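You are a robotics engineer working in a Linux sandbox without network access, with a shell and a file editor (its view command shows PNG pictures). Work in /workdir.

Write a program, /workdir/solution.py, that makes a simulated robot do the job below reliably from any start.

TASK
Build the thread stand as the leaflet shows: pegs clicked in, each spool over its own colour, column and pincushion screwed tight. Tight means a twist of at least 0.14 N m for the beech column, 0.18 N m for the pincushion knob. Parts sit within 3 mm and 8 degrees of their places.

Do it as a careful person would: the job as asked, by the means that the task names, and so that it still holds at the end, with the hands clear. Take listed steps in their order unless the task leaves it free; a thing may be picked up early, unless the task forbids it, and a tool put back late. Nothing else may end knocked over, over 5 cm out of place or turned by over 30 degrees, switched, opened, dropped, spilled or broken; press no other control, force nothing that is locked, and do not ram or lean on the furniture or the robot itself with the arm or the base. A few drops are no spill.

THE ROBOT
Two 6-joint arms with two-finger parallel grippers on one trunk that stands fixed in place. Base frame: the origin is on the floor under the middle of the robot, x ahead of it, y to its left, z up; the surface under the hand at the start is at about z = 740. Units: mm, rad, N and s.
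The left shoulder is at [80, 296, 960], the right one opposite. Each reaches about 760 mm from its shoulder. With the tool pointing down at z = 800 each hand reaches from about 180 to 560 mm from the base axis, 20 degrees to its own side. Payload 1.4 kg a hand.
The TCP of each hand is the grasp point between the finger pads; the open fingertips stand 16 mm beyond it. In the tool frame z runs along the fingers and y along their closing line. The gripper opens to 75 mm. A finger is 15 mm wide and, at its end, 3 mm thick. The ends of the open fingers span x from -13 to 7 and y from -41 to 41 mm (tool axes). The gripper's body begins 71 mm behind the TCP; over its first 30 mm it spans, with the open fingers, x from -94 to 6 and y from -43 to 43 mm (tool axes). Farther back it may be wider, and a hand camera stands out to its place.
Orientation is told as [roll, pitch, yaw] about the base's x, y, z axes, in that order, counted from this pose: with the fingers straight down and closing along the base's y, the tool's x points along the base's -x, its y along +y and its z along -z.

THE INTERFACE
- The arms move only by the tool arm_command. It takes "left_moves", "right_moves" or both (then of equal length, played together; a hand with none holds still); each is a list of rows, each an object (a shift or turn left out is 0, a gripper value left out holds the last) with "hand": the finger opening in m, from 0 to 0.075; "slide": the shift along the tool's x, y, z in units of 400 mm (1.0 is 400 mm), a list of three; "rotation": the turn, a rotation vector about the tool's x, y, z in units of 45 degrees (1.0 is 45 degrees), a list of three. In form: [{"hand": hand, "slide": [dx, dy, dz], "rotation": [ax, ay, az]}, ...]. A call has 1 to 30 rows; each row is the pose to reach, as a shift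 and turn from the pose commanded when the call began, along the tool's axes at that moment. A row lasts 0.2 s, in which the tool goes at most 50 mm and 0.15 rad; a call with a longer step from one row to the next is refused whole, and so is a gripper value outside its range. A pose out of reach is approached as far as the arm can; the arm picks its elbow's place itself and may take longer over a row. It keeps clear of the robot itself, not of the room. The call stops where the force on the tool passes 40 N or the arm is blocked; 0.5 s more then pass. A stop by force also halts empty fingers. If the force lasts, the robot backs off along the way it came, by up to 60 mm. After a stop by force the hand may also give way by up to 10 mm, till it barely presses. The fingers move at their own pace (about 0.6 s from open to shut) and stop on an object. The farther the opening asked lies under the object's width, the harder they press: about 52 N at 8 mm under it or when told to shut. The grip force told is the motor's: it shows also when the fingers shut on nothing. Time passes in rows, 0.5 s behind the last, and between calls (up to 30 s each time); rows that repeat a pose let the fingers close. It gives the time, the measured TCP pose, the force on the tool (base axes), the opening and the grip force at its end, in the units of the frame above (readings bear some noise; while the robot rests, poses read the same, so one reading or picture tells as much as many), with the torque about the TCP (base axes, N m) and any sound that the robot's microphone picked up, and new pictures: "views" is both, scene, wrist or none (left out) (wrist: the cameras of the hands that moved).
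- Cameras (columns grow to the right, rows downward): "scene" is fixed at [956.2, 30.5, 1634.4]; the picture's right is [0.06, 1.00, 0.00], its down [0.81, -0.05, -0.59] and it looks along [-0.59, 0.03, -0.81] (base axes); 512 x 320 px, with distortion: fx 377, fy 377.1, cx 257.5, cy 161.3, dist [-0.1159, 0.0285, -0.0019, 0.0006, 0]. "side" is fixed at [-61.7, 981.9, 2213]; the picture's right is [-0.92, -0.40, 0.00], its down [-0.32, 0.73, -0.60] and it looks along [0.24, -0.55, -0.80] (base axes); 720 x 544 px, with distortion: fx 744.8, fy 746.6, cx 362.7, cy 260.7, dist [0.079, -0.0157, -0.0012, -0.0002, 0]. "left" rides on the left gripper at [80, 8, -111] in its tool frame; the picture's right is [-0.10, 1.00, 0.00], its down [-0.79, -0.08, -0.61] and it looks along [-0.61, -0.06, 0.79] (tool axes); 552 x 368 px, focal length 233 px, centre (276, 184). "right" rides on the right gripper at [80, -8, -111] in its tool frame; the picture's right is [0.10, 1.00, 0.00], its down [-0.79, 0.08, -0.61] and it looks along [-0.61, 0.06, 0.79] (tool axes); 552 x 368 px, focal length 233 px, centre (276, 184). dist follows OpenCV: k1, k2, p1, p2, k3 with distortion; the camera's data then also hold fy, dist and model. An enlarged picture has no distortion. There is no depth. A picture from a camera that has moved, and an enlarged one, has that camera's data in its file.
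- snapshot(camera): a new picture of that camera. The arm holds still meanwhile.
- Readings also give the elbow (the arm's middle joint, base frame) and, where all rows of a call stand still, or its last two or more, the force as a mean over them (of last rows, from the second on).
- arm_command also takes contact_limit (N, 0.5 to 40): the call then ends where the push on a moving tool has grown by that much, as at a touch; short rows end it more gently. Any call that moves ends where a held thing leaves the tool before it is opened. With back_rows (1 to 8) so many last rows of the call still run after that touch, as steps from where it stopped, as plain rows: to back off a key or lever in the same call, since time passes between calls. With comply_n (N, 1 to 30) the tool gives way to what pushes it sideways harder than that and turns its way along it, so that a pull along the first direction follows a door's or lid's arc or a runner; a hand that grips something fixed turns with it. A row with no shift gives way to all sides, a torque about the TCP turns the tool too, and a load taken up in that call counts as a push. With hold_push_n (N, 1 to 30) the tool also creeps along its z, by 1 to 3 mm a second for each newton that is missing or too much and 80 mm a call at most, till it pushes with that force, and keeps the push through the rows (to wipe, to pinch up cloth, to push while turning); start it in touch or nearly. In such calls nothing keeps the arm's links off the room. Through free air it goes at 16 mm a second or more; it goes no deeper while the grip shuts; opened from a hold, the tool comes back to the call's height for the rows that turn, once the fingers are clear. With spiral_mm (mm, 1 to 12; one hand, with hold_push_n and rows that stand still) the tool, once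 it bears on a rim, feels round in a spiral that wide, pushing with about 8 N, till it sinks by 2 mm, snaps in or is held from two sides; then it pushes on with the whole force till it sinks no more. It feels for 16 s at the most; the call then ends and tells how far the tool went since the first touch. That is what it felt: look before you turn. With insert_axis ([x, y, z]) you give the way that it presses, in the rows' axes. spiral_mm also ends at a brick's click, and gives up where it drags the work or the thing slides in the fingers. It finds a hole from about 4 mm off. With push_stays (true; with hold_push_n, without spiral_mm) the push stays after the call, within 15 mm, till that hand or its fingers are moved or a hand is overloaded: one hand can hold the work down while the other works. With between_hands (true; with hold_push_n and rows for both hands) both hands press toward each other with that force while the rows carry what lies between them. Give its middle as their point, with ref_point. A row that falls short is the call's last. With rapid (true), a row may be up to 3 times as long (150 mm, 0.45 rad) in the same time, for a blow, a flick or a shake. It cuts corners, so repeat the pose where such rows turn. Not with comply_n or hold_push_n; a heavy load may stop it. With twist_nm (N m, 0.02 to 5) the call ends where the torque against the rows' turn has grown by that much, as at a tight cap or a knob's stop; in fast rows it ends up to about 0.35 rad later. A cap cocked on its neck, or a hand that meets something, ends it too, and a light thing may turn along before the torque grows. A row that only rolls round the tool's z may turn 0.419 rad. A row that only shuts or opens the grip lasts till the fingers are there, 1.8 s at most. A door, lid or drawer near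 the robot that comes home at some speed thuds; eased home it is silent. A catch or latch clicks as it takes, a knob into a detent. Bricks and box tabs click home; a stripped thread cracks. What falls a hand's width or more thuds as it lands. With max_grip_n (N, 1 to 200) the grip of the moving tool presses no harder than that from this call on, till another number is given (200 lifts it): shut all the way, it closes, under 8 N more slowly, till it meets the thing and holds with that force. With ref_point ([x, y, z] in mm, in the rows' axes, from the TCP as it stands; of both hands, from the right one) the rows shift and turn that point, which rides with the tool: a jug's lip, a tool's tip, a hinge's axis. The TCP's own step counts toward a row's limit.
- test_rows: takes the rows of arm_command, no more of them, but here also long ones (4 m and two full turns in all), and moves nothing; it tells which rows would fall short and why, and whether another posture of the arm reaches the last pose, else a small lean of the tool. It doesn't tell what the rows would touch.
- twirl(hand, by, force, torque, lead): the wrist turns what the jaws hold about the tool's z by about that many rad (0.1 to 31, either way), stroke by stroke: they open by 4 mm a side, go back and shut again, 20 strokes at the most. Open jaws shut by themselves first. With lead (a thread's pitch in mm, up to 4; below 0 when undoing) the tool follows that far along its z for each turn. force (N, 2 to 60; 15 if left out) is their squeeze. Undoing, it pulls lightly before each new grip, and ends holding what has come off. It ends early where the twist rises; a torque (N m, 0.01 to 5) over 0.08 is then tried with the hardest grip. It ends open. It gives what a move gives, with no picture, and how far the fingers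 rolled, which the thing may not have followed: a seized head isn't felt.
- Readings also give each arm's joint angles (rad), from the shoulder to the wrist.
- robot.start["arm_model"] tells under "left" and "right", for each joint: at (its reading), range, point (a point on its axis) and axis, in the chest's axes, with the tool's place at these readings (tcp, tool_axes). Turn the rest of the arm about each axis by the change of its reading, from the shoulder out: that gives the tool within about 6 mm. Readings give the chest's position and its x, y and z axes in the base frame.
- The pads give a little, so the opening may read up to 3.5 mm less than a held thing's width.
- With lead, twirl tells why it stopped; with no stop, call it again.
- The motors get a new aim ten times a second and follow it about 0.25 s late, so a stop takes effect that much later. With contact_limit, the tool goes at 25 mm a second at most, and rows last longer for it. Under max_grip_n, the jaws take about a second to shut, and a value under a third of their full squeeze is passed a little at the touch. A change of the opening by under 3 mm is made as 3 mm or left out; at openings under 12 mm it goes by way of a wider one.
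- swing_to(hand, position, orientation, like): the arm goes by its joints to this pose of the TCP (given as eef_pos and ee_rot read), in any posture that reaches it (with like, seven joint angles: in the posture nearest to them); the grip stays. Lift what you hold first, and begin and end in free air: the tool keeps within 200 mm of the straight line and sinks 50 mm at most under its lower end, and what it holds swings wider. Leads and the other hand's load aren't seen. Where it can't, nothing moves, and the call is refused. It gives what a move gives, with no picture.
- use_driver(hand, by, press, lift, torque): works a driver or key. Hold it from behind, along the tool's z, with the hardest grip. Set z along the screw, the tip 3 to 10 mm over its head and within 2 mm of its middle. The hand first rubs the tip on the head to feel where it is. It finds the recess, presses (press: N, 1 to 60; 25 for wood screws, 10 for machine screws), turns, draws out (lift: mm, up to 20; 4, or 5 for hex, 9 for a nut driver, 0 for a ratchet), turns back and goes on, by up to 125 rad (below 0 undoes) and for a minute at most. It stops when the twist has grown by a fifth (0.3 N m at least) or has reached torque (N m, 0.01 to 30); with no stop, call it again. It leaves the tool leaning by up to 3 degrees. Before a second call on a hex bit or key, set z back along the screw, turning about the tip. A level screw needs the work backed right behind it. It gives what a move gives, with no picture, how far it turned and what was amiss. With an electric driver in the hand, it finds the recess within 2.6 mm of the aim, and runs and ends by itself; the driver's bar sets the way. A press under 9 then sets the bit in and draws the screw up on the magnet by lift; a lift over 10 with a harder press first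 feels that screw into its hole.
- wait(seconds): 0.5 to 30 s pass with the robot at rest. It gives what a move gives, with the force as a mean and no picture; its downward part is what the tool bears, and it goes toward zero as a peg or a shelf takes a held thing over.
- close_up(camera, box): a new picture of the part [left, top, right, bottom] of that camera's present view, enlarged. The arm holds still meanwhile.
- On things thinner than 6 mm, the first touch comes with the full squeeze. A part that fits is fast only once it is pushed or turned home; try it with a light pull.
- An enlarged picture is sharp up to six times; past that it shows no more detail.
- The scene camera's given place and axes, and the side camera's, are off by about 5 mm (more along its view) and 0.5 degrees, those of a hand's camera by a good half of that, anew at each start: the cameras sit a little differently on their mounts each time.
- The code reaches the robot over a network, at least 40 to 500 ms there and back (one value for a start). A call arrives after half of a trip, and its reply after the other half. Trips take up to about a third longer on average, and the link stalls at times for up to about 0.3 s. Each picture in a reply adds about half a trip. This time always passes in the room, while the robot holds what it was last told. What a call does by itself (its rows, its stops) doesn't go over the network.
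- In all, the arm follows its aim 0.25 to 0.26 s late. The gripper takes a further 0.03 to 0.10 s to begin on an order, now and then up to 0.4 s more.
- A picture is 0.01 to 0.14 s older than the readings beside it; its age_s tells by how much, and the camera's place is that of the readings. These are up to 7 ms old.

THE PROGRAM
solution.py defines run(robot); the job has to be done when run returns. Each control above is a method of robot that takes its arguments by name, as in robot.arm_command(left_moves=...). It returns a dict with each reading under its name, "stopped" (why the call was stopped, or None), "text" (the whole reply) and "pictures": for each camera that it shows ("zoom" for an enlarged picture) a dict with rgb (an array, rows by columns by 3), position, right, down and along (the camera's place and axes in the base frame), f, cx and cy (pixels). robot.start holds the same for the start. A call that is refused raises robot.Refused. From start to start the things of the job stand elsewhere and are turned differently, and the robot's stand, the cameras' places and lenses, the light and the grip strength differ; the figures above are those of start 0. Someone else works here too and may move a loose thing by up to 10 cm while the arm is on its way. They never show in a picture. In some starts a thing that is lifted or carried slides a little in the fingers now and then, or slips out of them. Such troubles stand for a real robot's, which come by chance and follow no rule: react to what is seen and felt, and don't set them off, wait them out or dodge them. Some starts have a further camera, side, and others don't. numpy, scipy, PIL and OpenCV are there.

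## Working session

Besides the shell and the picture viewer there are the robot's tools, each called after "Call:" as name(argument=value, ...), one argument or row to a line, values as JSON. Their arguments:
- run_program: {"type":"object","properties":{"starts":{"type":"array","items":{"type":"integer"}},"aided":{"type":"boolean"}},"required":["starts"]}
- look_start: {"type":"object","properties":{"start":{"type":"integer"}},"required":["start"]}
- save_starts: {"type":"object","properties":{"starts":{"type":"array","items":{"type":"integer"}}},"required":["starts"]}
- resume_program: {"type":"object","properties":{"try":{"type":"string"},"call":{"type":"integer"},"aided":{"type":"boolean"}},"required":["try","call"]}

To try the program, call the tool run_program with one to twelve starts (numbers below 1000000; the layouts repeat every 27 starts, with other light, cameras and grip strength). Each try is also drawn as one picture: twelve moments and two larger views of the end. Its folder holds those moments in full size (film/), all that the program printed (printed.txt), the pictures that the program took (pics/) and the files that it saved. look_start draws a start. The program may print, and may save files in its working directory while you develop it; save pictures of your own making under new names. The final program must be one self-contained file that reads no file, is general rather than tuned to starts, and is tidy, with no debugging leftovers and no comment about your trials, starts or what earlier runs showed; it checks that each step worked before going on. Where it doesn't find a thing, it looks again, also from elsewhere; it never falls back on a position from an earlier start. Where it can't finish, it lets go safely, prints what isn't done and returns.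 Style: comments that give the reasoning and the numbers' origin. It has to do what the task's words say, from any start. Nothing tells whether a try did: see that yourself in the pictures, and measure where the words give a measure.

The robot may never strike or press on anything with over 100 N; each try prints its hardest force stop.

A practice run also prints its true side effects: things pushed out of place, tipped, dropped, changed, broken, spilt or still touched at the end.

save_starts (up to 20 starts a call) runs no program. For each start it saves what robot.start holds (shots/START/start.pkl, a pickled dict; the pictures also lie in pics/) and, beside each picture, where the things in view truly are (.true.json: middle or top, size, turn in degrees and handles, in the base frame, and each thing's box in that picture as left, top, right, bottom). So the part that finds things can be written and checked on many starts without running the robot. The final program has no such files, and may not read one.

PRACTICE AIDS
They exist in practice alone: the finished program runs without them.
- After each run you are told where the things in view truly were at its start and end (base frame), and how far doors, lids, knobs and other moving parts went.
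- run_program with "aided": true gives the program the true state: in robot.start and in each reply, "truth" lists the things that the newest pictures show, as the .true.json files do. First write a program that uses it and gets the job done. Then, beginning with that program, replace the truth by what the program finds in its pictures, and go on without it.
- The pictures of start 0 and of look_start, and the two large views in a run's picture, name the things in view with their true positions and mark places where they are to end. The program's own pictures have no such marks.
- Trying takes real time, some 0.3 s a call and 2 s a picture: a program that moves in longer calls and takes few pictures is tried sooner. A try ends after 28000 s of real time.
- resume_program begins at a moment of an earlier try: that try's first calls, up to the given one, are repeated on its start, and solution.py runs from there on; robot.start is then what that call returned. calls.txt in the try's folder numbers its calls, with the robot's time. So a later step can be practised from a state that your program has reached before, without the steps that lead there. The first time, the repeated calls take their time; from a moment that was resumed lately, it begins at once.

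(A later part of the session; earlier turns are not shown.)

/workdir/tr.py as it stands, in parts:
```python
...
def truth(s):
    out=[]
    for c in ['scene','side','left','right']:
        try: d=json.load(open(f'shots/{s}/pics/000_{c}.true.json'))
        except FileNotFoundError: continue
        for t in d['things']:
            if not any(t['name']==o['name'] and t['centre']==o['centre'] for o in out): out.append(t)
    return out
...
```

```bash
cd /workdir && cat src/x_lib.py src/x_peg.py src/x_col.py src/x_survey.py off.py tr.py
```

```text
def calibrate(b, arm, base, first):
    b.use(arm)
    for k, (dist, yaw, lean) in enumerate([(400, 0, .3), (290, -1.1, 0), (290, 1.1, 0), (300, 0, .55)]):
        b.travel(arm, b.viewpoint(arm, base.place, dist, yaw, lean), 75)
        rad = 150 if first else 50 if k == 0 else 25
        v = b.look(arm, base, rad); s = b.sight(v, base, rad, 14 if k == 0 else 0, any_yaw=first)
        if first: b.things.append(base); b.base = base; first = False
        b.learn(v, base, s); dump_view(v, 'base', pose=base.pose)
def from_truth(b, robot):
    T = true_things(robot, 'base')[0]; d = b.base.place - T['centre']; d[2] = 0
    for name, kind in (('column', COLUMN), ('peg', PEG), ('shelf', SHELF), ('cotton', SPOOL), ('pink', BOBBIN)):
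        for t in true_things(robot, name):
            b.things.append(Thing(kind, shift(np.r_[t['centre'][:2], t['foot_top_z'][0]] + d) @ about(Z, np.radians(t['yaw'] + 90))))
    b.floor = TRAY
def gauge(b, arm):
    thing = arm.held; thing.pose = arm.tool() @ arm.grasp
    v = b.look(arm, thing, 8); R = np.kron(np.eye(2), v.tool[:3, :3])
    s = search(v, thing.kind.shape, [thing.pose], grid(span(5, 1.2), span(2.4, 1.2), span(4, 4)) @ v.tool[:3, :3].T, R @ spread((4, 2, 4), (0.02, 0.05, 0.02)) @ R.T, None)
    g = inv(v.tool) @ s.pose; d = difference(g, arm.grasp); arm.grasp = g; dump_view(v, 'held', kind=thing.kind.name, pose=s.pose)
    note('  held sup %.2f' % s.support, d[:3], np.degrees(d[3:]), 'sd', np.sqrt(np.diag(s.covariance)[:3]), np.degrees(np.sqrt(np.diag(s.covariance)[3:])), 'grasp', g[:3, 3])
def see_base(b, arm):
    v = b.look(arm, b.base, 5); s = b.sight(v, b.base, 7); d = difference(s.pose, b.base.pose); b.learn(v, b.base, s); dump_view(v, 'base', pose=b.base.pose)
    note('  base sup %.2f cov %.2f' % (s.support, s.coverage), d[:3], np.degrees(d[3:]), b.base.place, np.degrees(yaw_of(b.base.pose)).round(1))
def setup(robot):
    robot = Spy(robot); b = Bench(robot); base = Thing(BASE, shift([430, 10, 760])); arm = b.arms[0]
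    calibrate(b, arm, base, True); from_truth(b, robot); return robot, b, arm

def pick(b, arm, thing, lean):
    own, cost = rate_picks(b, arm, thing, lean); g = own[cost.argmin()]; kind = thing.kind
    b.travel(arm, shift(60 * Z) @ thing.pose @ g, kind.width + PICK_PLAY)
    v = b.look(arm, thing, 25); s = b.sight(v, thing, 20); d = difference(s.pose, thing.pose); b.learn(v, thing, s); dump_view(v, 'pick', kind=kind.name, pose=thing.pose)
    own, cost = rate_picks(b, arm, thing, lean); g = own[cost.argmin()]
    note('pick', thing, 'sup %.2f' % s.support, d[:3], np.degrees(d[3:]), 'now', thing.place, 'cost', cost.min())
    goal = thing.pose @ g
    arm.line(goal); note('  at', err(arm, goal))
    target = carry(goal, pad(lean)[None])[0]
    v = b.look(arm, thing, 8); dump_view(v, 'pick2', kind=kind.name, pose=thing.pose)
    arm.grasp = inv(arm.tool()) @ thing.pose
    arm.relax(0); note('  shut', state(arm), err(arm, goal))
    arm.held = thing; thing.slots = None
    P = shift(30 * Z) @ arm.tool(); arm.line(P); note('  lifted', err(arm, P), state(arm))
def run(robot):
    robot, b, arm = setup(robot); other = b.arms[1]; rng = np.random.default_rng(0)
    try:
        peg = min([t for t in b.things if t.kind is PEG], key=lambda t: norm(t.place[:2] - (330, 250)))
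        pick(b, arm, peg, 0.0)
        b.travel(arm, shift([400, 140, 975]) @ hand_turn(0, 0)); gauge(b, arm)
        foot = (arm.tool() @ arm.grasp)[:3, 3]
        b.travel(other, shift([400, -50, 880]) @ hand_turn(1.57, 0.55), 75)
        v = View.take(other, foot + np.array([[0, 0, 10.]])); dump_view(v, 'side')
        v = View.take(other, foot + np.array([[0, 0, -20.], [0, 0, 110]])); dump_view(v, 'side')
        b.working = None; b.use(arm)
        seats = [shift(p + 2.55 * Z) for p in SOCKETS]; depth = 9.65
        rated = [rate_places(b, arm, PEG, arm.grasp, b.base.pose @ s, depth) for s in seats]
        i = np.argmin([c.min() for _, c in rated]); seat = seats[i]; k = rated[i][1].argmin()
        def goal(): return shift(depth * Z) @ b.base.pose @ seat @ about(Z, YAWS[k]) @ inv(arm.grasp)
        b.travel(arm, arm.poised(goal(), 16)); gauge(b, arm); see_base(b, arm)
        arm.line(arm.poised(goal(), 7), 5); gauge(b, arm); see_base(b, arm); tell(robot, 'base', 'peg')
        foot = arm.grasp[:3, 3]
        def where(): return carry(arm.tool(), foot[None])[0] - mouth
        mouth = (b.base.pose @ seat)[:3, 3] + depth * Z
        for off in [(0, 0), (1, 0), (0, 1), (-1, 0), (0, -1), (2, 0), (0, 2), (-2, 0), (0, -2), (1.5, 1.5), (-1.5, -1.5), (-1.5, 1.5), (1.5, -1.5), (3, 0), (0, 3), (-3, 0), (0, -3)]:
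            n0 = robot.n; arm.aim(foot, mouth + np.r_[off, 0]); e = (arm.solve(foot, mouth + np.r_[off, 0]) - arm.q)[[PITCH, YAW]] * 260
            h = where()[2]; arm.lower(h + 7); w = where()
            note('try', off, 'calls', robot.n - n0 - 1, 'aim err', e, 'h %.1f' % h, 'end', w, 'F', arm.force, 'IN' if w[2] < -3 else '')
            if off in ((0, 0), (2, 0), (0, 2)):
                v = View.take(arm, mouth + np.array([[0, 0, 0.]])); dump_view(v, 'touch')
            arm.lower(w[2] - 7)
        for off in [(2.5, 0), (0, -2.5), (-2, 2)]:
            arm.aim(foot, mouth + np.r_[off, 0]); arm.lower(where()[2] + 3); note('spiral from', where())
            r = robot.arm_command(left_moves=[{}] * 2, hold_push_n=8, spiral_mm=4); arm.read(r); arm.command = None
            note('  ->', where(), arm.force, r['text'].split('left_eef')[0].replace('\n', ' '))
            arm.resume(); arm.line(arm.poised(goal(), 7), 5); note('  back', where(), arm.opening)
        see_base(b, arm); gauge(b, arm); foot = arm.grasp[:3, 3]; mouth = (b.base.pose @ seat)[:3, 3] + depth * Z
        for _ in range(4):
            arm.aim(foot, mouth); arm.lower(where()[2] + 7); note('final', where())
            if where()[2] < -3: break
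            arm.lower(-7)
        for f in (3, 6, 10, 14, 18, 22, 26, 30):
            arm.heard = ''; T = goal(); T[2, 3] = arm.tool()[2, 3] - 0.5
            arm.glide([arm.joints(T)] * 4, push=-f * Z, free=False); note('push', f, where(), state(arm), 'lick' in arm.heard)
        arm.relax(); note('relaxed', where(), state(arm)); gauge(b, arm); see_base(b, arm); tell(robot, 'base', 'peg')
        arm.relax(25); arm.line(shift(50 * Z) @ arm.tool()); see_base(b, arm); tell(robot, 'base', 'peg')
    finally:
        save_log(robot, state=b.calibration.state, cov=b.calibration.covariance)
def calibrate(b, arm, base, first):
    b.use(arm)
    for k, (dist, yaw, lean) in enumerate([(400, 0, .3), (290, -1.1, 0), (290, 1.1, 0), (300, 0, .55)]):
        b.travel(arm, b.viewpoint(arm, base.place, dist, yaw, lean), 75)
        rad = 150 if first else 50 if k == 0 else 25
        v = b.look(arm, base, rad); s = b.sight(v, base, rad, 14 if k == 0 else 0, any_yaw=first)
        if first: b.things.append(base); b.base = base; first = False
        b.learn(v, base, s); dump_view(v, 'base', pose=base.pose)
def from_truth(b, robot):
    T = true_things(robot, 'base')[0]; d = b.base.place - T['centre']; d[2] = 0
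    for name, kind in (('column', COLUMN), ('peg', PEG), ('shelf', SHELF), ('cotton', SPOOL), ('pink', BOBBIN)):
        for t in true_things(robot, name):
            b.things.append(Thing(kind, shift(np.r_[t['centre'][:2], t['foot_top_z'][0]] + d) @ about(Z, np.radians(t['yaw'] + 90))))
    b.floor = TRAY
def tell(robot, *names):
    note('   truth', [(t['name'][-6:], t['centre'], t['yaw'], t['tilt']) for t in robot.truth if any(n in t['name'] for n in names)])
def err(arm, pose):
    e = difference(arm.tool(), pose); return f'{e[:3]} {np.degrees(e[3:])}'
def state(arm): return f'z {arm.tool()[2,3]:.1f} F {arm.force} M {arm.moment} w {arm.opening} lag {((arm.command-arm.q)*1e3).round()}'
def pick(b, arm, thing, lean):
    own, cost = rate_picks(b, arm, thing, lean); g = own[cost.argmin()]; kind = thing.kind
    b.travel(arm, shift(60 * Z) @ thing.pose @ g, kind.width + PICK_PLAY)
    v = b.look(arm, thing, 25); s = b.sight(v, thing, 20); d = difference(s.pose, thing.pose); b.learn(v, thing, s); dump_view(v, 'pick', kind=kind.name, pose=thing.pose)
    own, cost = rate_picks(b, arm, thing, lean); g = own[cost.argmin()]
    note('pick', thing, 'sup %.2f' % s.support, d[:3], np.degrees(d[3:]), 'now', thing.place, 'cost', cost.min())
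    goal = thing.pose @ g; P = arm.poised(goal, 14)
    arm.line(P); note('  poised', err(arm, P))
    target = carry(goal, pad(lean)[None])[0]
    arm.aim(pad(lean), target, 0.6); arm.land(pad(lean), target); note('  landed', carry(arm.tool(), pad(lean)[None])[0] - target, err(arm, goal))
    arm.grasp = inv(arm.tool()) @ thing.pose
    arm.relax(0); note('  shut', state(arm))
    arm.held = thing; thing.slots = None
    P = shift(30 * Z) @ arm.tool(); arm.line(P); note('  lifted', err(arm, P), state(arm))
def gauge(b, arm):
    thing = arm.held; thing.pose = arm.tool() @ arm.grasp
    v = b.look(arm, thing, 8); R = np.kron(np.eye(2), v.tool[:3, :3])
    s = search(v, thing.kind.shape, [thing.pose], grid(span(5, 1.2), span(2.4, 1.2), span(4, 4)) @ v.tool[:3, :3].T, R @ spread((4, 2, 4), (0.02, 0.05, 0.02)) @ R.T, None)
    g = inv(v.tool) @ s.pose; d = difference(g, arm.grasp); arm.grasp = g; dump_view(v, 'held', kind=thing.kind.name, pose=s.pose)
    note('  held sup %.2f' % s.support, d[:3], np.degrees(d[3:]), 'sd', np.sqrt(np.diag(s.covariance)[:3]), np.degrees(np.sqrt(np.diag(s.covariance)[3:])), 'grasp', g[:3, 3])
def see_base(b, arm):
    v = b.look(arm, b.base, 5); s = b.sight(v, b.base, 7); d = difference(s.pose, b.base.pose); b.learn(v, b.base, s); dump_view(v, 'base', pose=b.base.pose)
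    note('  base sup %.2f cov %.2f' % (s.support, s.coverage), d[:3], np.degrees(d[3:]), b.base.place, np.degrees(yaw_of(b.base.pose)).round(1))
def enter(b, arm, seat, depth, yaw_wish=None, beyond=6):
    kind = arm.held.kind
    tools, cost = rate_places(b, arm, kind, arm.grasp, b.base.pose @ seat, depth)
    if yaw_wish is not None: cost = np.where(np.isfinite(cost), abs(arm.joints(tools)[:, ROLL] - yaw_wish), np.inf)
    k = cost.argmin()
    def goal(): return shift(depth * Z) @ b.base.pose @ seat @ about(Z, YAWS[k]) @ inv(arm.grasp)
    P = arm.poised(goal(), 16); b.travel(arm, P); note(' hover', err(arm, P))
    gauge(b, arm); see_base(b, arm); tell(b.robot, 'base', kind.name)
    foot = arm.grasp[:3, 3]; mouth = (b.base.pose @ seat)[:3, 3] + depth * Z
    arm.aim(foot, mouth); note('  aimed', (arm.solve(foot, mouth) - arm.q) * 1e3, 'tilt at touch %.2f' % np.degrees(tilt_of(arm.tool(arm.solve(foot, mouth)) @ arm.grasp)))
    arm.land(foot, mouth, mouth - beyond * Z, free=False)
    note('  entered', carry(arm.tool(), foot[None])[0] - mouth, state(arm), repr(arm.heard.count('lick')))
def setup(robot):
    robot = Spy(robot); b = Bench(robot); base = Thing(BASE, shift([430, 10, 760])); arm = b.arms[0]
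    calibrate(b, arm, base, True); from_truth(b, robot); return robot, b, arm
def run(robot):
    robot, b, arm = setup(robot)
    try:
        col = [t for t in b.things if t.kind is COLUMN][0]
        pick(b, arm, col, 0.0)
        enter(b, arm, shift(3.3 * Z), 16.7, 1.3, 10)
        gauge(b, arm); see_base(b, arm); tell(robot, 'base', 'column')
        arm.glide([arm.q] * 4, push=-8 * Z, free=False); note(' pushed', state(arm))
        for stroke in range(7):
            axis = shift(b.base.place); T0 = arm.tool(); done = 0
            for part in range(5):
                T = arm.tool(); T1 = T0.copy(); T1[2, 3] = T[2, 3]
                ang = -0.5 * part - 0.5 * ease(8)
                arm.glide(arm.joints(axis @ about(Z, ang) @ inv(axis) @ T1), push=-8 * Z, free=False)
                note(' turn', stroke, part, err(arm, axis @ about(Z, ang[-1]) @ inv(axis) @ T1), state(arm))
            arm.relax(40); see_base(b, arm); tell(robot, 'base', 'column')
            axis2 = shift(b.base.place); T1 = axis2 @ inv(axis) @ T0; T1[2, 3] = arm.tool()[2, 3]
            arm.glide(arm.joints(axis2 @ about(Z, -2.5 + 2.5 * ease(28)) @ inv(axis2) @ T1)); note(' back', err(arm, T1))
            arm.relax(0)
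        arm.relax(50)
    finally:
        save_log(robot, state=b.calibration.state, cov=b.calibration.covariance)
def run(robot):
    robot = Spy(robot); b = Bench(robot)
    base = Thing(BASE, shift([430, 10, 760])); first = True
    for arm in b.arms:
        b.use(arm)
        for k, (dist, yaw, lean) in enumerate([(400, 0, .3), (290, -1.1, 0), (290, 1.1, 0), (300, -.5, .5), (300, .5, .5)]):
            pose = b.viewpoint(arm, base.place, dist, yaw, lean)
            b.travel(arm, pose, 75)
            e = difference(arm.tool(), pose)
            rad = 150 if first else 50 if k == 0 else 25
            v = b.look(arm, base, rad)
            t0 = time.time()
            s = b.sight(v, base, rad, 14 if k == 0 else 0, any_yaw=first)
            dump_view(v, 'base', pose=s.pose, support=s.support)
            d = difference(s.pose, base.pose)
            if first: b.things.append(base); b.base = base; first = False
            if s.support > 0.45: b.learn(v, base, s)
            print(arm.side, k, 'arrive', e[:3], np.degrees(e[3:]), 'sup %.2f cov %.2f' % (s.support, s.coverage), 'd', d[:3], np.degrees(d[3:]), 'base', base.place, base.slots, 't %.1f' % (time.time() - t0), 'lag', (arm.lead * 1e3).round(), (arm.trail * 1e3).round())
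        for dx, dy in ((-50, 130), (-50, 340), (140, 340), (140, 110)):
            target = np.array([base.place[0] + dx, base.place[1] + dy * arm.sign, 750])
            pose = b.viewpoint(arm, target, 360, 0, .25)
            b.travel(arm, pose)
            v = View.take(arm, np.c_[circle(150, 8), np.zeros(8)] + target); dump_view(v, 'survey', target=target)
        arm.relax(0)
        v = View.take(arm, carry(arm.tool(), np.array([[7, 0, 16.]]))); dump_view(v, 'tip')
        arm.relax(75)
        print(arm.side, 'off', np.degrees(arm.errors[:6]), 'play', np.degrees(arm.errors[6:12]), 'cam', arm.errors[21:24], np.sqrt(np.diag(b.calibration.covariance)[arm.slots][21:24]))
    save_log(robot, state=b.calibration.state, cov=b.calibration.covariance, base=base.pose, slots=base.slots)
from lib import *
import lib,pickle,time,json,glob
from tile import tile
np.set_printoptions(linewidth=200,suppress=True,precision=2)
class Rb: pass
def load(run,state=True):
    D=pickle.load(open(f'runs/{run}/log.pkl','rb')); r=Rb(); r.start=D['start']; b=Bench(r)
    if state and 'state' in D and 'slack' in D['log'][0]:
        drop=[*range(6,12),*range(33,39)]; D['state']=np.delete(D['state'],drop); D['cov']=np.delete(np.delete(D['cov'],drop,0),drop,1)
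    if state and 'state' in D: b.calibration.state=D['state'].copy(); b.calibration.covariance=D['cov'].copy()
    return D,b
def view(b,l,own=False):
    a=b.arms[l['side']=='right']; a.q,a.opening=l['q'],l['opening']
    if own: b.calibration.state[a.slots]=l['errors'] if len(l['errors'])==21 else np.delete(l['errors'],range(6,12))
    return View(a,l['rgb'],l['focal'],l['centre'])
def draw(v,shape,pose,im=None,col=(0,255,0),S=1,solids=None):
    if im is None: im=cv2.resize(v.rgb[...,::-1],None,fx=S,fy=S,interpolation=cv2.INTER_CUBIC).copy()
    pts,_,_=v.outline(shape,pose,4/S); pts=carry(pose,pts); pts=pts[v.shows(pts,solids)] if len(pts) else pts
    for u in v.project(pts): cv2.circle(im,tuple(np.round((u+.5)*S-.5).astype(int)),0,col,-1)
    return im
import json,glob,numpy as np
def truth(s):
    out=[]
    for c in ['scene','side','left','right']:
        try: d=json.load(open(f'shots/{s}/pics/000_{c}.true.json'))
        except FileNotFoundError: continue
        for t in d['things']:
            if not any(t['name']==o['name'] and t['centre']==o['centre'] for o in out): out.append(t)
    return out
if __name__=='__main__':
    names={}
    for s in range(30):
        T=truth(s)
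        for t in T: names.setdefault(t['name'],[]).append(t)
        print(s,' | '.join(f"{t['name'].split()[-1][:3]} {t['centre'][0]:.0f},{t['centre'][1]:.0f},{t['centre'][2]:.0f}"+(f" T{t['tilt']}" if t['tilt'] else '') for t in sorted(T,key=lambda t:t['name'])))
    for n,L in names.items():
        c=np.array([t['centre'] for t in L]); print(n,len(L),c.min(0),c.max(0),set(tuple(t['size']) for t in L), set(k for t in L for k in t))
```

View /workdir/start0/pics/000_scene.png

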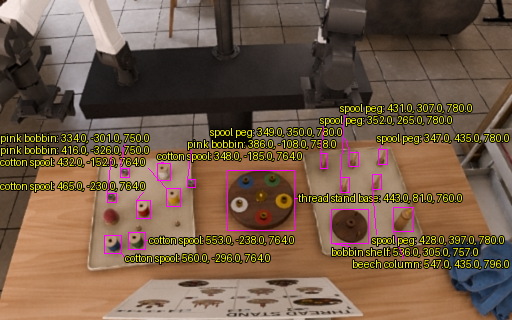

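```bash
cd /workdir && ls runs | tail -30 && ls runs/014* runs/015* | head -40 && python3 -c "
from tr import *
for t in truth(0): print(t)
" && for d in runs/01[234]*; do echo $d; head -c 3500 $d/notes.txt; done 2>/dev/null | head -120
```

```text
005_start0
006_start12
006_start23
006_start7
007_start12
008_start12
009_start12
009_start19
009_start7
010_start20
011_start20
012_start10
012_start12
012_start15
012_start17
012_start20
012_start3
013_start12
014_start12
014_start5
015_start12
015_start20
015_start3
016_start13
016_start5
017_start1
017_start14
017_start18
017_start25
017_start8
runs/014_start12:
calls.txt
film
film.png
notes.txt
pics
printed.txt
solution.py
texts.txt

runs/014_start5:
calls.txt
film
film.png
notes.txt
pics
printed.txt
solution.py
texts.txt

runs/015_start12:
calls.txt
film
film.png
log.pkl
notes.txt
pics
printed.txt
solution.py
texts.txt

runs/015_start20:
calls.txt
film
film.png
log.pkl
notes.txt
pics
printed.txt
solution.py
{'name': 'thread stand base', 'centre': [443.0, 81.0, 760.0], 'size': [180.0, 180.0, 40.0], 'yaw': 92.0, 'tilt': 0, 'foot_top_z': [740.0, 780.0], 'box': [227, 170, 294, 230]}
{'name': 'cotton spool', 'centre': [465.0, -230.0, 764.0], 'size': [30.0, 29.0, 40.0], 'yaw': 163.0, 'tilt': 0, 'foot_top_z': [744.0, 784.0], 'box': [136, 200, 150, 218]}
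{'name': 'cotton spool', 'centre': [432.0, -152.0, 764.0], 'size': [30.0, 29.0, 40.0], 'yaw': 121.0, 'tilt': 0, 'foot_top_z': [744.0, 784.0], 'box': [166, 188, 180, 206]}
{'name': 'cotton spool', 'centre': [553.0, -238.0, 764.0], 'size': [30.0, 29.0, 40.0], 'yaw': 16.0, 'tilt': 0, 'foot_top_z': [744.0, 784.0], 'box': [128, 232, 145, 249]}
{'name': 'cotton spool', 'centre': [560.0, -296.0, 764.0], 'size': [30.0, 29.0, 40.0], 'yaw': -127.0, 'tilt': 0, 'foot_top_z': [744.0, 784.0], 'box': [104, 235, 121, 253]}
{'name': 'cotton spool', 'centre': [348.0, -185.0, 764.0], 'size': [30.0, 29.0, 40.0], 'yaw': 80.0, 'tilt': 0, 'foot_top_z': [744.0, 784.0], 'box': [157, 163, 170, 180]}
{'name': 'bobbin shelf', 'centre': [536.0, 305.0, 757.0], 'size': [94.0, 94.0, 26.0], 'yaw': -68.0, 'tilt': 0, 'foot_top_z': [744.0, 770.0], 'box': [331, 209, 368, 243]}
{'name': 'pink bobbin', 'centre': [386.0, -108.0, 758.0], 'size': [21.0, 21.0, 12.0], 'yaw': -173.0, 'tilt': 0, 'foot_top_z': [752.0, 764.0], 'box': [187, 179, 195, 187]}
{'name': 'pink bobbin', 'centre': [416.0, -326.0, 750.0], 'size': [21.0, 21.0, 12.0], 'yaw': -180.0, 'tilt': 0, 'foot_top_z': [744.0, 756.0], 'box': [107, 193, 116, 202]}
{'name': 'pink bobbin', 'centre': [334.0, -301.0, 750.0], 'size': [21.0, 21.0, 12.0], 'yaw': -86.0, 'tilt': 0, 'foot_top_z': [744.0, 756.0], 'box': [120, 168, 129, 177]}
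{'name': 'beech column', 'centre': [547.0, 435.0, 796.0], 'size': [27.0, 27.0, 104.0], 'yaw': -88.0, 'tilt': 0, 'foot_top_z': [744.0, 848.0], 'box': [393, 207, 413, 231]}
{'name': 'spool peg', 'centre': [347.0, 435.0, 780.0], 'size': [18.0, 18.0, 67.0], 'yaw': -88.0, 'tilt': 0, 'foot_top_z': [747.0, 814.0], 'box': [378, 149, 387, 164]}
{'name': 'spool peg', 'centre': [349.0, 350.0, 780.0], 'size': [18.0, 18.0, 67.0], 'yaw': -88.0, 'tilt': 0, 'foot_top_z': [747.0, 814.0], 'box': [349, 152, 358, 166]}
{'name': 'spool peg', 'centre': [352.0, 265.0, 780.0], 'size': [18.0, 18.0, 67.0], 'yaw': -88.0, 'tilt': 0, 'foot_top_z': [747.0, 814.0], 'box': [320, 153, 327, 168]}
{'name': 'spool peg', 'centre': [428.0, 397.0, 780.0], 'size': [18.0, 18.0, 67.0], 'yaw': -88.0, 'tilt': 0, 'foot_top_z': [747.0, 814.0], 'box': [372, 174, 381, 189]}
{'name': 'spool peg', 'centre': [431.0, 307.0, 780.0], 'size': [18.0, 18.0, 67.0], 'yaw': -88.0, 'tilt': 0, 'foot_top_z': [747.0, 814.0], 'box': [340, 177, 349, 192]}
runs/012_start10
runs/012_start12
runs/012_start15
runs/012_start17
runs/012_start20
runs/012_start3
runs/013_start12
pick column sup 0.58 [ 0.42 -4.49 -4.36] [-0.62  0.07  1.03] now [472.04 382.88 741.71] cost 0.00023281143248960742
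  poised [-0.42  0.41  0.  ] [-0.1   0.12 -0.1 ]
  landed [2.58 0.61 0.42] [2.45 0.63 0.43] [-0.11 -0.69 -0.01]
  shut z 796.4 F [3.  0.3 0.5] M [ 0.01  0.11 -0.02] w 25.5 lag [-0. -1. -1. -4. -1.  3.]
  lifted [-1.51 -0.67 -3.42] [-0.16  0.69 -0.08] z 823.0 F [ 0.5  0.6 -5.8] M [ 0.06 -0.17 -0.01] w 25.5 lag [ -3. -44. -19.  21.   2.   4.]
 hover [-0.31 -0.73  1.19] [-0.36  0.4   0.37]
  held sup 0.70 [ 0.56 -1.4   1.28] [ 0.93 -0.24 -0.01] sd [0.22 0.13 0.43] [0.14 0.23 1.14] grasp [ 4.2  -1.28 54.67]
  base sup 0.66 cov 0.86 [-0.84 -1.39  2.05] [ 0.   -0.04 -0.01] [297.83  -7.42 760.28] 16.3
   truth [('d base', [321.0, -3.0, 760.0], -36.0, 0), ('column', [326.0, -6.0, 845.0], -75.0, 3)]
  aimed [ 0.   34.56  0.   -0.09  1.79  0.  ] tilt at touch 0.91
  entered [ 2.29 -2.4  -1.95] z 833.0 F [-6.   6.8  6.3] M [0.29 0.02 0.  ] w 25.5 lag [ -1.  52.  -5. -28. -12.   1.] 0
  held sup 0.68 [-0.57  0.11 -0.37] [-0.17  0.01  0.  ] sd [0.22 0.13 0.42] [0.13 0.22 1.15] grasp [ 3.63 -1.17 54.3 ]
  base sup 0.67 cov 0.85 [-1.47 -0.38 -1.31] [-0.12  0.38 -0.06] [300.75  -4.26 759.76] 17.0
   truth [('d base', [321.0, -3.0, 760.0], -36.0, 0), ('column', [326.0, -3.0, 832.0], -75.0, 1)]
 pushed z 833.6 F [ 3.3 -3.1  6.5] M [ 0.02  0.22 -0.05] w 25.5 lag [-1. 33. 25.  3. 33. -4.]
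 turn 0 0 [-2.    0.82 -0.59] [0.49 0.69 0.23] z 833.0 F [-6.8  6.5  8. ] M [0.1 0.  0.1] w 25.5 lag [ -5.  61.   9.   5.  19. -21.]
 turn 0 1 [-2.24  1.63 -0.15] [0.58 0.51 0.41] z 832.9 F [-4.9  7.1  7.2] M [0.21 0.02 0.12] w 25.5 lag [ -5.  65.   3.  -1.   4. -22.]
 turn 0 2 [-1.65  5.63 -1.56] [0.6  0.15 0.33] z 831.3 F [ 3.4 -3.5  1.2] M [0.16 0.01 0.1 ] w 25.5 lag [ -9.  10.  14.  14. -15. -14.]
 turn 0 3 [ 1.78  5.21 -7.82] [ 0.94 -0.05  0.97] z 823.5 F [ 5.1 -5.3  2.6] M [-0.15 -0.26  0.15] w 25.5 lag [-13. -13.  26. -24. -35. -19.]
 turn 0 4 [ 3.6   3.99 -0.8 ] [ 0.27 -0.6   1.33] z 822.7 F [ 5.1 -4.6  6. ] M [-0.17 -0.06  0.15] w 25.5 lag [-15.   1.  32. -21. -47. -21.]
  base sup 0.66 cov 0.85 [ 0.45  2.   -0.31] [ 0.37  0.4  -0.12] [300.41  -4.91 759.85] 16.9
   truth [('d base', [321.0, -3.0, 760.0], -36.0, 0), ('column', [321.0, -3.0, 822.0], 144.0, 0)]
 back [-0.24 -1.32  0.16] [-0.32 -0.37 -0.31]
 turn 1 0 [-1.69  0.41 -1.56] [0.64 0.63 0.16] z 822.6 F [-6.6  7.3  7.7] M [ 0.09 -0.2   0.1 ] w 25.6 lag [ -3.  56.  13.   4.  16. -21.]
 turn 1 1 [-1.27  0.27 -0.19] [0.5  0.52 0.47] z 822.4 F [-5.4  7.6  9.1] M [ 0.03 -0.12  0.13] w 25.5 lag [ -5.  59.  12.  -5.   5. -23.]
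 turn 1 2 [-0.64  0.23  1.38] [ 0.04 -0.17  0.43] z 823.8 F [ 6.5 -7.3  5.7] M [ 0.14 -0.08  0.15] w 25.5 lag [ -4.   9.  32.   5. -13. -21.]
 turn 1 3 [ 0.03  0.79 -1.67] [ 0.01 -0.08  0.41] z 822.2 F [ 5.3 -4.5  5.1] M [ 0.09 -0.12  0.21] w 25.5 lag [ -7.   3.  29. -25. -26. -16.]
 turn 1 4 [ 0.4   0.35 -0.3 ] [-0.14 -0.29  0.78] z 821.9 F [ 6.2 -8.1  5.7] M [0.22 0.08 0.16] w 25.5 lag [ -6.   5.  32. -15. -38. -21.]
  base sup 0.65 cov 0.85 [ 0.24 -0.01 -0.23] [0.13 0.1  0.11] [300.4   -5.14 759.84] 17.0
   truth [('d base', [321.0, -3.0, 760.0], -36.0, 0), ('column', [321.0, -3.0, 822.0], 4.0, 0)]
 back [-0.42  0.31  0.6 ] [-0.01 -0.14  0.04]
 turn 2 0 [-1.56  0.2  -1.54] [0.5  0.53 0.82] z 822.1 F [-3.4  2.9  7.8] M [0.58 0.19 0.16] w 25.6 lag [ -4.  59.   7.   9.  16. -32.]
 turn 2 1 [-1.43  0.02 -0.31] [0.38 0.26 0.38] z 821.8 F [-6.5  7.   8.7] M [ 0.15 -0.14  0.15] w 2runs/014_start12
pitch 1 1:0.0 4:0.2 7:0.4 10:0.4 13:0.9 16:1.8 19:2.1 22:2.1 25:7.3 28:7.6 31:7.6 34:8.0 37:18.4 40:17.8 43:18.0 wait 43:18.0 | all [ 2.  -0.   0.1 18.  -1.1 -0.9]
pitch -1 4:0.0 1:-0.0 -2:0.7 -5:-0.2 -8:-0.7 -11:-2.0 -14:-2.5 -17:-1.3 -20:-4.7 -23:-4.5 -26:-6.2 -29:-6.6 -32:-6.9 -35:-8.6 -38:-8.9 wait -38:-8.9 | all [ 1.1 -0.9 -0.9 -8.9 -0.4 -0.1]
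yaw 1 -1:0.0 2:1.6 5:1.9 8:2.0 11:2.1 14:3.7 17:3.7 20:3.7 23:4.0 26:4.0 29:12.5 32:12.6 35:11.8 38:20.0 41:19.0 wait 41:19.0 | all [ 0.2 -0.3  0.3  0.3 19.  -0.2]
yaw -1 0:0.0 -3:0.1 -6:-1.9 -9:-1.9 -12:-2.3 -15:-3.9 -18:-3.9 -21:-3.9 -24:-3.9 -27:-9.3 -30:-10.9 -33:-10.8 -36:-17.8 -39:-17.9 -42:-24.9 wait -42:-24.9 | all [ -1.4  -0.2  -0.5  -0.4 -24.9   0.4]
sh 1 -1:0.0 3:0.0 7:0.3 11:0.3 15:0.8 19:0.9 23:0.1 27:3.9 31:4.2 35:4.5 39:22.7 43:22.1 47:22.9 51:23.2 55:23.9 59:43.2 63:43.3 67:43.4 71:43.6 wait 71:43.6 | all [-1.8 43.6  4.4 -4.3 -0.3 -1. ]
sh -1 1:0.0 -3:-0.8 -7:-0.8 -11:-1.1 -15:-1.0 -19:-1.2 -23:-0.6 -27:-1.4 -31:-1.4 -35:-1.5 -39:-1.5 -43:-1.1 -47:-2.1 -51:-12.5 -55:-14.1 -59:-14.2 -63:-22.0 -67:-21.6 -71:-28.9 wait -71:-28.9 | all [  0.9 -28.9  -7.1   4.6   0.8   0.9]
el 1 -9:0.0 -5:0.3 -1:-1.6 3:0.9 7:2.4 11:2.0 15:7.8 19:9.1 23:15.6 27:15.9 31:23.0 35:23.6 39:27.9 43:32.1 47:35.4 51:39.5 55:42.4 wait 55:42.8 | all [ 2.2  1.1 42.8  0.2 -2.2 -0.1]
el -1 -7:0.0 -11:-0.5 -15:-0.7 -19:-5.2 -23:-7.6 -27:-14.7 -31:-14.8 -35:-14.9 -39:-20.4 -43:-23.1 -47:-30.8 -51:-37.3 -55:-37.5 -59:-45.6 -63:-46.9 -67:-57.2 -71:-56.8 wait -71:-56.8 | all [  0.7  -2.5 -56.8  -2.2  -0.1  -0.7]
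head 1 -0:0.0 2:0.2 4:1.5 6:2.9 8:3.3 10:3.3 12:5.4 14:5.6 16:9.1 18:16.6 20:17.0 22:16.9 24:18.6 26:19.9 28:19.9 wait 28:19.9 | all [19.9 -0.4  1.9 -1.4  1.1 -1.9]
head -1 1:0.0 -1:-0.6 -3:-1.4 -5:-2.0 -7:-4.1 -9:-4.9 -11:-5.1 -13:-5.6 -15:-5.7 -17:-9.0 -19:-9.0 -21:-13.1 -23:-14.4 -25:-16.5 -27:-19.3 wait -27:-19.3 | all [-19.3   1.   -2.    0.9  -0.8   1.3]
pitch rows 2 24:1.6 -18:-3.2 25:2.0 -23:-4.9 28:5.1 -26:-5.3 34:4.9 -33:-9.1 43:22.0 -41:-16.9 58:33.3 -57:-33.1
pitch rows 8 19:1.1 -20:-4.8 24:2.0 -23:-4.6 29:1.8 -27:-11.3 34:6.0 -32:-10.6 43:13.9 -42:-21.7 59:28.0 -57:-35.4
yaw rows 2 21:3.1 -22:-4.0 23:3.4 -25:-7.9 28:7.0 -30:-10.0 32:14.0 -35:-16.1 42:21.4 -43:-23.1 57:37.0 -59:-40.3
yaw rows 8 19:3.2 -21:-2.8 23:3.4 -25:-8.9 27:3.5 -29:-9.0 34:18.0 -33:-12.0 42:17.2 -44:-28.7 57:36.8 -58:-39.2
sweep -70 8 -70:-25.1 [ -1.  -25.1  -2.3   3.1   1.    0.9]
sweep 70 8 68:45.2 [ 1.4 45.2  4.5 -2.  -2.1 -1.4]
sweep -70 24 -69:-24.6 [  0.8 -24.6  -5.3   3.6   0.9   1. ]
sweep 70 24 68:40.3 [ 0.8 40.3  3.5 -3.8  1.2 -0.7]
sweep -70 3 -69:-34.2 [ -1.6 -34.2  -4.1   3.6   1.6  -0.4]
sweep 70 3 68:42.0 [-0.1 42.   6.3 -4.3 -0.4 -0.1]
runs/014_start5
pitch 1 4:0.0 7:0.0 10:1.2 13:1.2 16:1.1 19:0.2 22:7.2 25:7.2 28:11.9 31:13.5 34:14.2 37:18.1 40:18.4 43:19.5 46:21.4 wait 46:21.4 | all [ 1.7 -0.2 -0.3 21.4 -1.2 -0.6]
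pitch -1 5:0.0 2:-0.0 -1:-1.6 -4:-1.8 -7:-1.3 -10:-1.3 -13:-3.1 -16:-3.1 -19:-3.3 -22:-9.4 -25:-8.4 -28:-15.6 -31:-15.8 -34:-15.8 -37:-22.1 wait -37:-22.1 | all [  1.1  -0.1  -0.8 -22.1  -0.7   0.8]
yaw 1 -2:0.0 1:-0.1 4:-0.1 7:1.0 10:0.9 13:0.9 16:3.8 19:3.8 22:3.7 25:8.8 28:10.7 31:9.8 34:16.9 37:16.9 40:16.9 wait 40:16.9 | all [ 0.2 -0.5 -0.  -1.8 16.9 -1. ]
yaw -1 0:0.0 -3:-0.1 -6:-1.0 -9:-1.0 -12:-1.0 -15:-1.0 -18:-3.1 -21:-3.0 -24:-3.0 -27:-3.0 -30:-13.1 -33:-14.0 -36:-14.0 -39:-22.0 -42:-22.1 wait -42:-22.1 | all [ -0.1   0.3  -1.   -0.8 -22.1   1. ]
sh 1 0:0.0 4:-0.4 8:0.3 12:0.6 16:0.3 20:0.7 24:0.2 28:5.5 32:5.2 36:9.9 40:16.1 44:21.0 48:21.6 52:27.9 56:34.5 60:34.4 64:42.0 68:42.1 72:50.9 wait 72:50.9 | all [ 0.3 50.9  2.4 -0.9 -1.5 -2. ]
sh -1 2:0.0 -2:-0.0 -6:0.0 -10:-0.4 -14:-0.5 -18:-1.3 -22:-1.2 -26:-1.8 -30:-2.2 -34:-2.5 -38:-2.2 -42:-2.6 -46:-8.1 -50:-8.8 -54:-14.2 -58:-18.0 -62:-18.9 -66:-23.8 -70:-31.4 wait -70:-31.4 | all [ -0.2 -31.4  -0.5  -0.7  -1.    0.1]
el 1 -4:0.0 0:0.4 4:0.7 8:1.9 12:6.7 16:9.1 20:19.1 24:23.1 28:23.2 32:23.3 36:28.3 40:34.0 44:36.3 48:44.7 52:46.5 56:47.7 60:50.8 wait 60:50.8 | all [ 2.2 -0.2 50.8  1.4  0.1 -1. ]
el -1 -3:0.0 -7:-0.3 -11:-0.1 -15:-0.4 -19:0.0 -23:-4.9 -27:-7.4 -31:-12.0 -35:-13.9 -39:-19.6 -43:-23.1 -47:-26.6 -51:-31.3 -55:-32.8 -59:-37.7 -63:-46.7 -67:-46.5 wait -67:-46.8 | all [ -0.2   0.4 -46.8  -2.7  -0.8   1. ]
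head 1 1:0.0 3:1.3 5:3.1 7:4.2 9:4.6 11:4.6 13:4.0 15:4.2 17:6.2 19:7.6 21:9.7 23:10.7 25:14.7 27:17.6 29:18.4 wait 29:18.4 | all [18.4  0.6  0.5 -0.9  0.7  0.5]
head -1 2:0.0 -0:-0.7 -2:-1.1 -4:-3.1 -6:-3.1 -8:-3.9 -10:-4.3 -12:-4.5 -14:-4.5 -16:-5.2 -18:-8.1 -20:-8.2 -22:-11.3 -24:-15.3 -26:-15.5 wait -26:-15.5 | all [-15.5  -0.2  -0.    0.2  -1.    0.5]
pitch rows 2 25:3.3 -15:-2.9 27:3.5 -21:-16.0 31:10.7 -24:-10.9 39:9.2 -31:-23.4 48:23.7 -40:-30.0 64:37.0 -54:-45.7
pitch rows 8 25:3.9 -15:-6.2 30:15.8 -18:-6.4 33:9.6 -24:-12.3 39:14.1 -29:-21.0 48:24.5 -38:-34.8 63:40.0 -54:-44.0
yaw rows 2 20:2.0 -22:-3.0 21:2.0 -26:-9.1 26:9.0 -30:-8.9 32:14.0 -36:-21.0 39:17.1 -45:-28.0 57:37.1 -60:-38.9
yaw rows 8 18:3.8 -21:-3.8 22:3.9 -24:-3.1 25:10.1 -28:-12.0 32:10.0 -36:-12.9 41:26.0 -45:-29.1 57:35.0 -60:-39.0
sweep -70 8 -70:-31.0 [  0.7 -31.   -2.5   2.2  -1.2   1.2]
sweep 70 8 68:38.8 [-1.8 38.8  1.7 -0.8  1.2  1.5]
sweep -70 24 -69:-34.0 [  1.2 -34.   -4.    2.7  -1.    0.7]
sweep 70 24 69:49.0 [ 1.  49.   2.9 -0.6 -0.1  0.7]
sweep -70 3 -69:-34.7 [  0.2 -34.7  -2.8   1.5  -1.4  -0.1]
sweep 70 3 67:40.3 [ 0.4 40.3  2.2 -0.7 -0.4 -0.4]
```

```bash
cd /workdir && sed -n 28,80p runs/013_start12/notes.txt | cut -c1-200; cat runs/013_start12/printed.txt | head -30; tail -5 runs/013_start12/texts.txt | cut -c1-400
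```

```text
 turn 1 4 [ 0.4   0.35 -0.3 ] [-0.14 -0.29  0.78] z 821.9 F [ 6.2 -8.1  5.7] M [0.22 0.08 0.16] w 25.5 lag [ -6.   5.  32. -15. -38. -21.]
  base sup 0.65 cov 0.85 [ 0.24 -0.01 -0.23] [0.13 0.1  0.11] [300.4   -5.14 759.84] 17.0
   truth [('d base', [321.0, -3.0, 760.0], -36.0, 0), ('column', [321.0, -3.0, 822.0], 4.0, 0)]
 back [-0.42  0.31  0.6 ] [-0.01 -0.14  0.04]
 turn 2 0 [-1.56  0.2  -1.54] [0.5  0.53 0.82] z 822.1 F [-3.4  2.9  7.8] M [0.58 0.19 0.16] w 25.6 lag [ -4.  59.   7.   9.  16. -32.]
 turn 2 1 [-1.43  0.02 -0.31] [0.38 0.26 0.38] z 821.8 F [-6.5  7.   8.7] M [ 0.15 -0.14  0.15] w 25.6 lag [ -3.  63.   6.   2.   3. -24.]
 turn 2 2 [-0.97 -0.03  1.6 ] [ 0.27 -0.01  0.36] z 823.4 F [ 7.1 -8.8  6.2] M [0.31 0.01 0.14] w 25.6 lag [ -3.   7.  37.  -1. -13. -21.]
 turn 2 3 [-0.48  0.8  -1.48] [ 0.43 -0.16  0.54] z 821.9 F [ 6.5 -8.9  5. ] M [ 0.18 -0.18  0.15] w 25.6 lag [ -4.   2.  33. -31. -31. -21.]
 turn 2 4 [-0.13  0.67 -0.43] [ 0.07 -0.21  0.58] z 821.4 F [ 4.  -8.7  5.2] M [ 0.09 -0.3   0.2 ] w 25.6 lag [ -5.   6.  30. -18. -39. -18.]
  base sup 0.66 cov 0.85 [ 0.39 -0.13  0.17] [ 0.05  0.04 -0.01] [302.05  -4.23 760.01] 17.2
   truth [('d base', [321.0, -3.0, 760.0], -36.0, 0), ('column', [321.0, -3.0, 821.0], -139.0, 0)]
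 back [ 0.06 -0.46 -0.03] [-0.03 -0.07 -0.  ]
 turn 3 0 [-2.34 -0.14 -1.54] [0.46 0.66 0.75] z 821.2 F [-5.1  4.8  8.3] M [0.42 0.15 0.14] w 25.5 lag [ -3.  59.   7.   8.  18. -32.]
 turn 3 1 [-2.03 -0.1  -0.39] [0.54 0.33 0.36] z 820.8 F [-6.1  6.6  8.3] M [ 0.2  -0.05  0.17] w 25.5 lag [ -2.  62.   8.  -2.   2. -25.]
 turn 3 2 [-1.33 -0.08  1.61] [ 0.41 -0.08  0.23] z 822.4 F [ 8.2 -9.8  7.3] M [0.45 0.13 0.19] w 25.5 lag [ -1.   6.  38.  -3. -16. -21.]
 turn 3 3 [-0.99  0.77 -1.41] [ 0.38 -0.21  0.47] z 821.0 F [ 5.8 -8.3  5.4] M [ 0.31 -0.04  0.15] w 25.5 lag [ -3.   4.  29. -28. -31. -21.]
 turn 3 4 [-0.83  0.8  -0.42] [ 0.01 -0.24  0.62] z 820.5 F [ 4.2 -7.4  6.2] M [ 0.14 -0.17  0.15] w 25.5 lag [ -4.   9.  26. -14. -39. -20.]
  base sup 0.65 cov 0.85 [-0.1  -0.17 -0.43] [ 0.1   0.02 -0.07] [302.54  -3.72 759.76] 17.3
   truth [('d base', [321.0, -3.0, 760.0], -36.0, 0), ('column', [321.0, -3.0, 821.0], 78.0, 0)]
 back [ 0.42 -0.62 -0.18] [ 0.08  0.12 -0.1 ]
 turn 4 0 [-2.18  0.48 -1.43] [0.51 0.57 0.18] z 819.4 F [-6.8  7.7  6.4] M [ 0.14 -0.13  0.12] w 25.5 lag [ -3.  60.   7.   7.  16. -21.]
 turn 4 1 [-1.57  0.18 -0.11] [0.4  0.33 0.47] z 819.3 F [-6.2  7.   7.9] M [ 0.27 -0.06  0.12] w 25.5 lag [ -4.  63.   6.  -1.   3. -24.]
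 turn 4 2 [-1.22  0.43  1.51] [0.31 0.07 0.49] z 820.8 F [ 6.4 -8.5  5.4] M [ 0.29 -0.05  0.15] w 25.5 lag [ -4.   4.  41.  -2. -14. -22.]
 turn 4 3 [-0.75  1.15 -1.55] [ 0.05 -0.15  0.57] z 819.2 F [ 2.5 -3.4  4.8] M [ 0.16 -0.13  0.15] w 25.5 lag [ -5.   5.  27. -24. -28. -20.]
 turn 4 4 [-0.31  1.03 -0.3 ] [-0.1  -0.21  0.38] z 818.9 F [ 5.4 -7.5  6.5] M [0.27 0.02 0.13] w 25.5 lag [ -6.   7.  29. -15. -38. -14.]
  base sup 0.65 cov 0.85 [-0.04  0.28 -0.07] [ 0.07  0.02 -0.  ] [302.58  -3.35 759.82] 17.3
   truth [('d base', [321.0, -3.0, 760.0], -36.0, 0), ('column', [321.0, -3.0, 821.0], -63.0, 0)]
 back [-0.01  0.28  0.46] [ 0.11  0.13 -0.03]
 turn 5 0 [-2.09 -0.53 -1.65] [0.39 0.64 0.54] z 818.3 F [-2.4  3.1  7.5] M [0.37 0.04 0.12] w 25.6 lag [ -3.  58.   9.   7.  19. -28.]
 turn 5 1 [-1.7   0.12 -0.36] [0.33 0.52 0.19] z 818.0 F [-5.3  6.5  8.3] M [ 0.11 -0.25  0.13] w 25.6 lag [ -4.  61.   8.  -2.   6. -19.]
 turn 5 2 [-1.48  0.93 -0.07] [-0.01 -0.09  0.49] z 817.9 F [ 6.9 -8.4  6.6] M [0.4  0.15 0.13] w 25.6 lag [ -4.  13.  27. -35. -13. -22.]
 turn 5 3 [-1.08  0.77  0.09] [-0.17 -0.02  0.87] z 818.0 F [ 3.1 -4.1  4.8] M [-0.01 -0.15  0.15] w 25.6 lag [ -6.   8.  30. -31. -24. -24.]
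 turn 5 4 [-0.56  0.69 -0.21] [-0.15  0.09  0.6 ] z 817.8 F [ 5.3 -6.2  6.5] M [ 0.07 -0.12  0.15] w 25.6 lag [ -7.   4.  36. -23. -34. -16.]
  base sup 0.66 cov 0.85 [-0.13 -0.18  0.08] [-0.    0.09  0.01] [302.49  -3.5  759.94] 17.4
   truth [('d base', [321.0, -3.0, 760.0], -36.0, 0), ('column', [321.0, -3.0, 820.0], 155.0, 0)]
 back [ 0.6   0.19 -0.07] [ 0.05 -0.18  0.18]
 turn 6 0 [-1.99 -0.19 -1.58] [0.45 0.65 0.78] z 816.9 F [-5.4  4.9  7.5] M [0.27 0.18 0.14] w 25.5 lag [ -4.  58.   8.   6.  18. -31.]
 turn 6 1 [-1.78  0.11 -0.27] [0.36 0.61 0.23] z 816.7 F [-6.5  7.2  7.8] M [ 0.06 -0.21  0.13] w 25.5 lag [ -4.  60.  10.  -4.   7. -19.]
 turn 6 2 [-1.46  0.9   0.4 ] [0.11 0.04 0.36] z 817.1 F [  6.3 -10.1   6.8] M [0.42 0.1  0.15] w 25.5 lag [ -4.  10.  32. -41. -12. -19.]
 turn 6 3 [-0.91  1.03 -0.5 ] [-0.07 -0.03  0.67] z 816.6 F [ 4.5 -5.7  5.9] M [ 0.05 -0.09  0.17] w 25.5 lag [ -6.   7.  30. -29. -25. -21.]
 turn 6 4 [-0.36  0.95 -0.25] [-0.12 -0.02  0.87] z 816.3 F [ 5.5 -7.8  6.1] M [ 0.11 -0.06  0.14] w 25.5 lag [ -7.   5.  34. -21. -35. -21.]
  base sup 0.66 cov 0.85 [ 0.11 -0.13 -0.02] [ 0.04  0.04 -0.04] [303.    -3.26 759.95] 17.4
   truth [('d base', [321.0, -3.0, 760.0], -36.0, 0), ('column', [321.0, -3.0, 820.0], 12.0, 0)]
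 back [-1.12  0.36 -0.44] [ 0.23  0.14 -0.28]
112 arm_command [6] t=295.1 None | 
113 arm_command [2] t=296.2 None | 
114 arm_command [5] t=298.1 None | 
115 arm_command [2] t=299.3 None | 
116 arm_command [5] t=301.2 None | 
```

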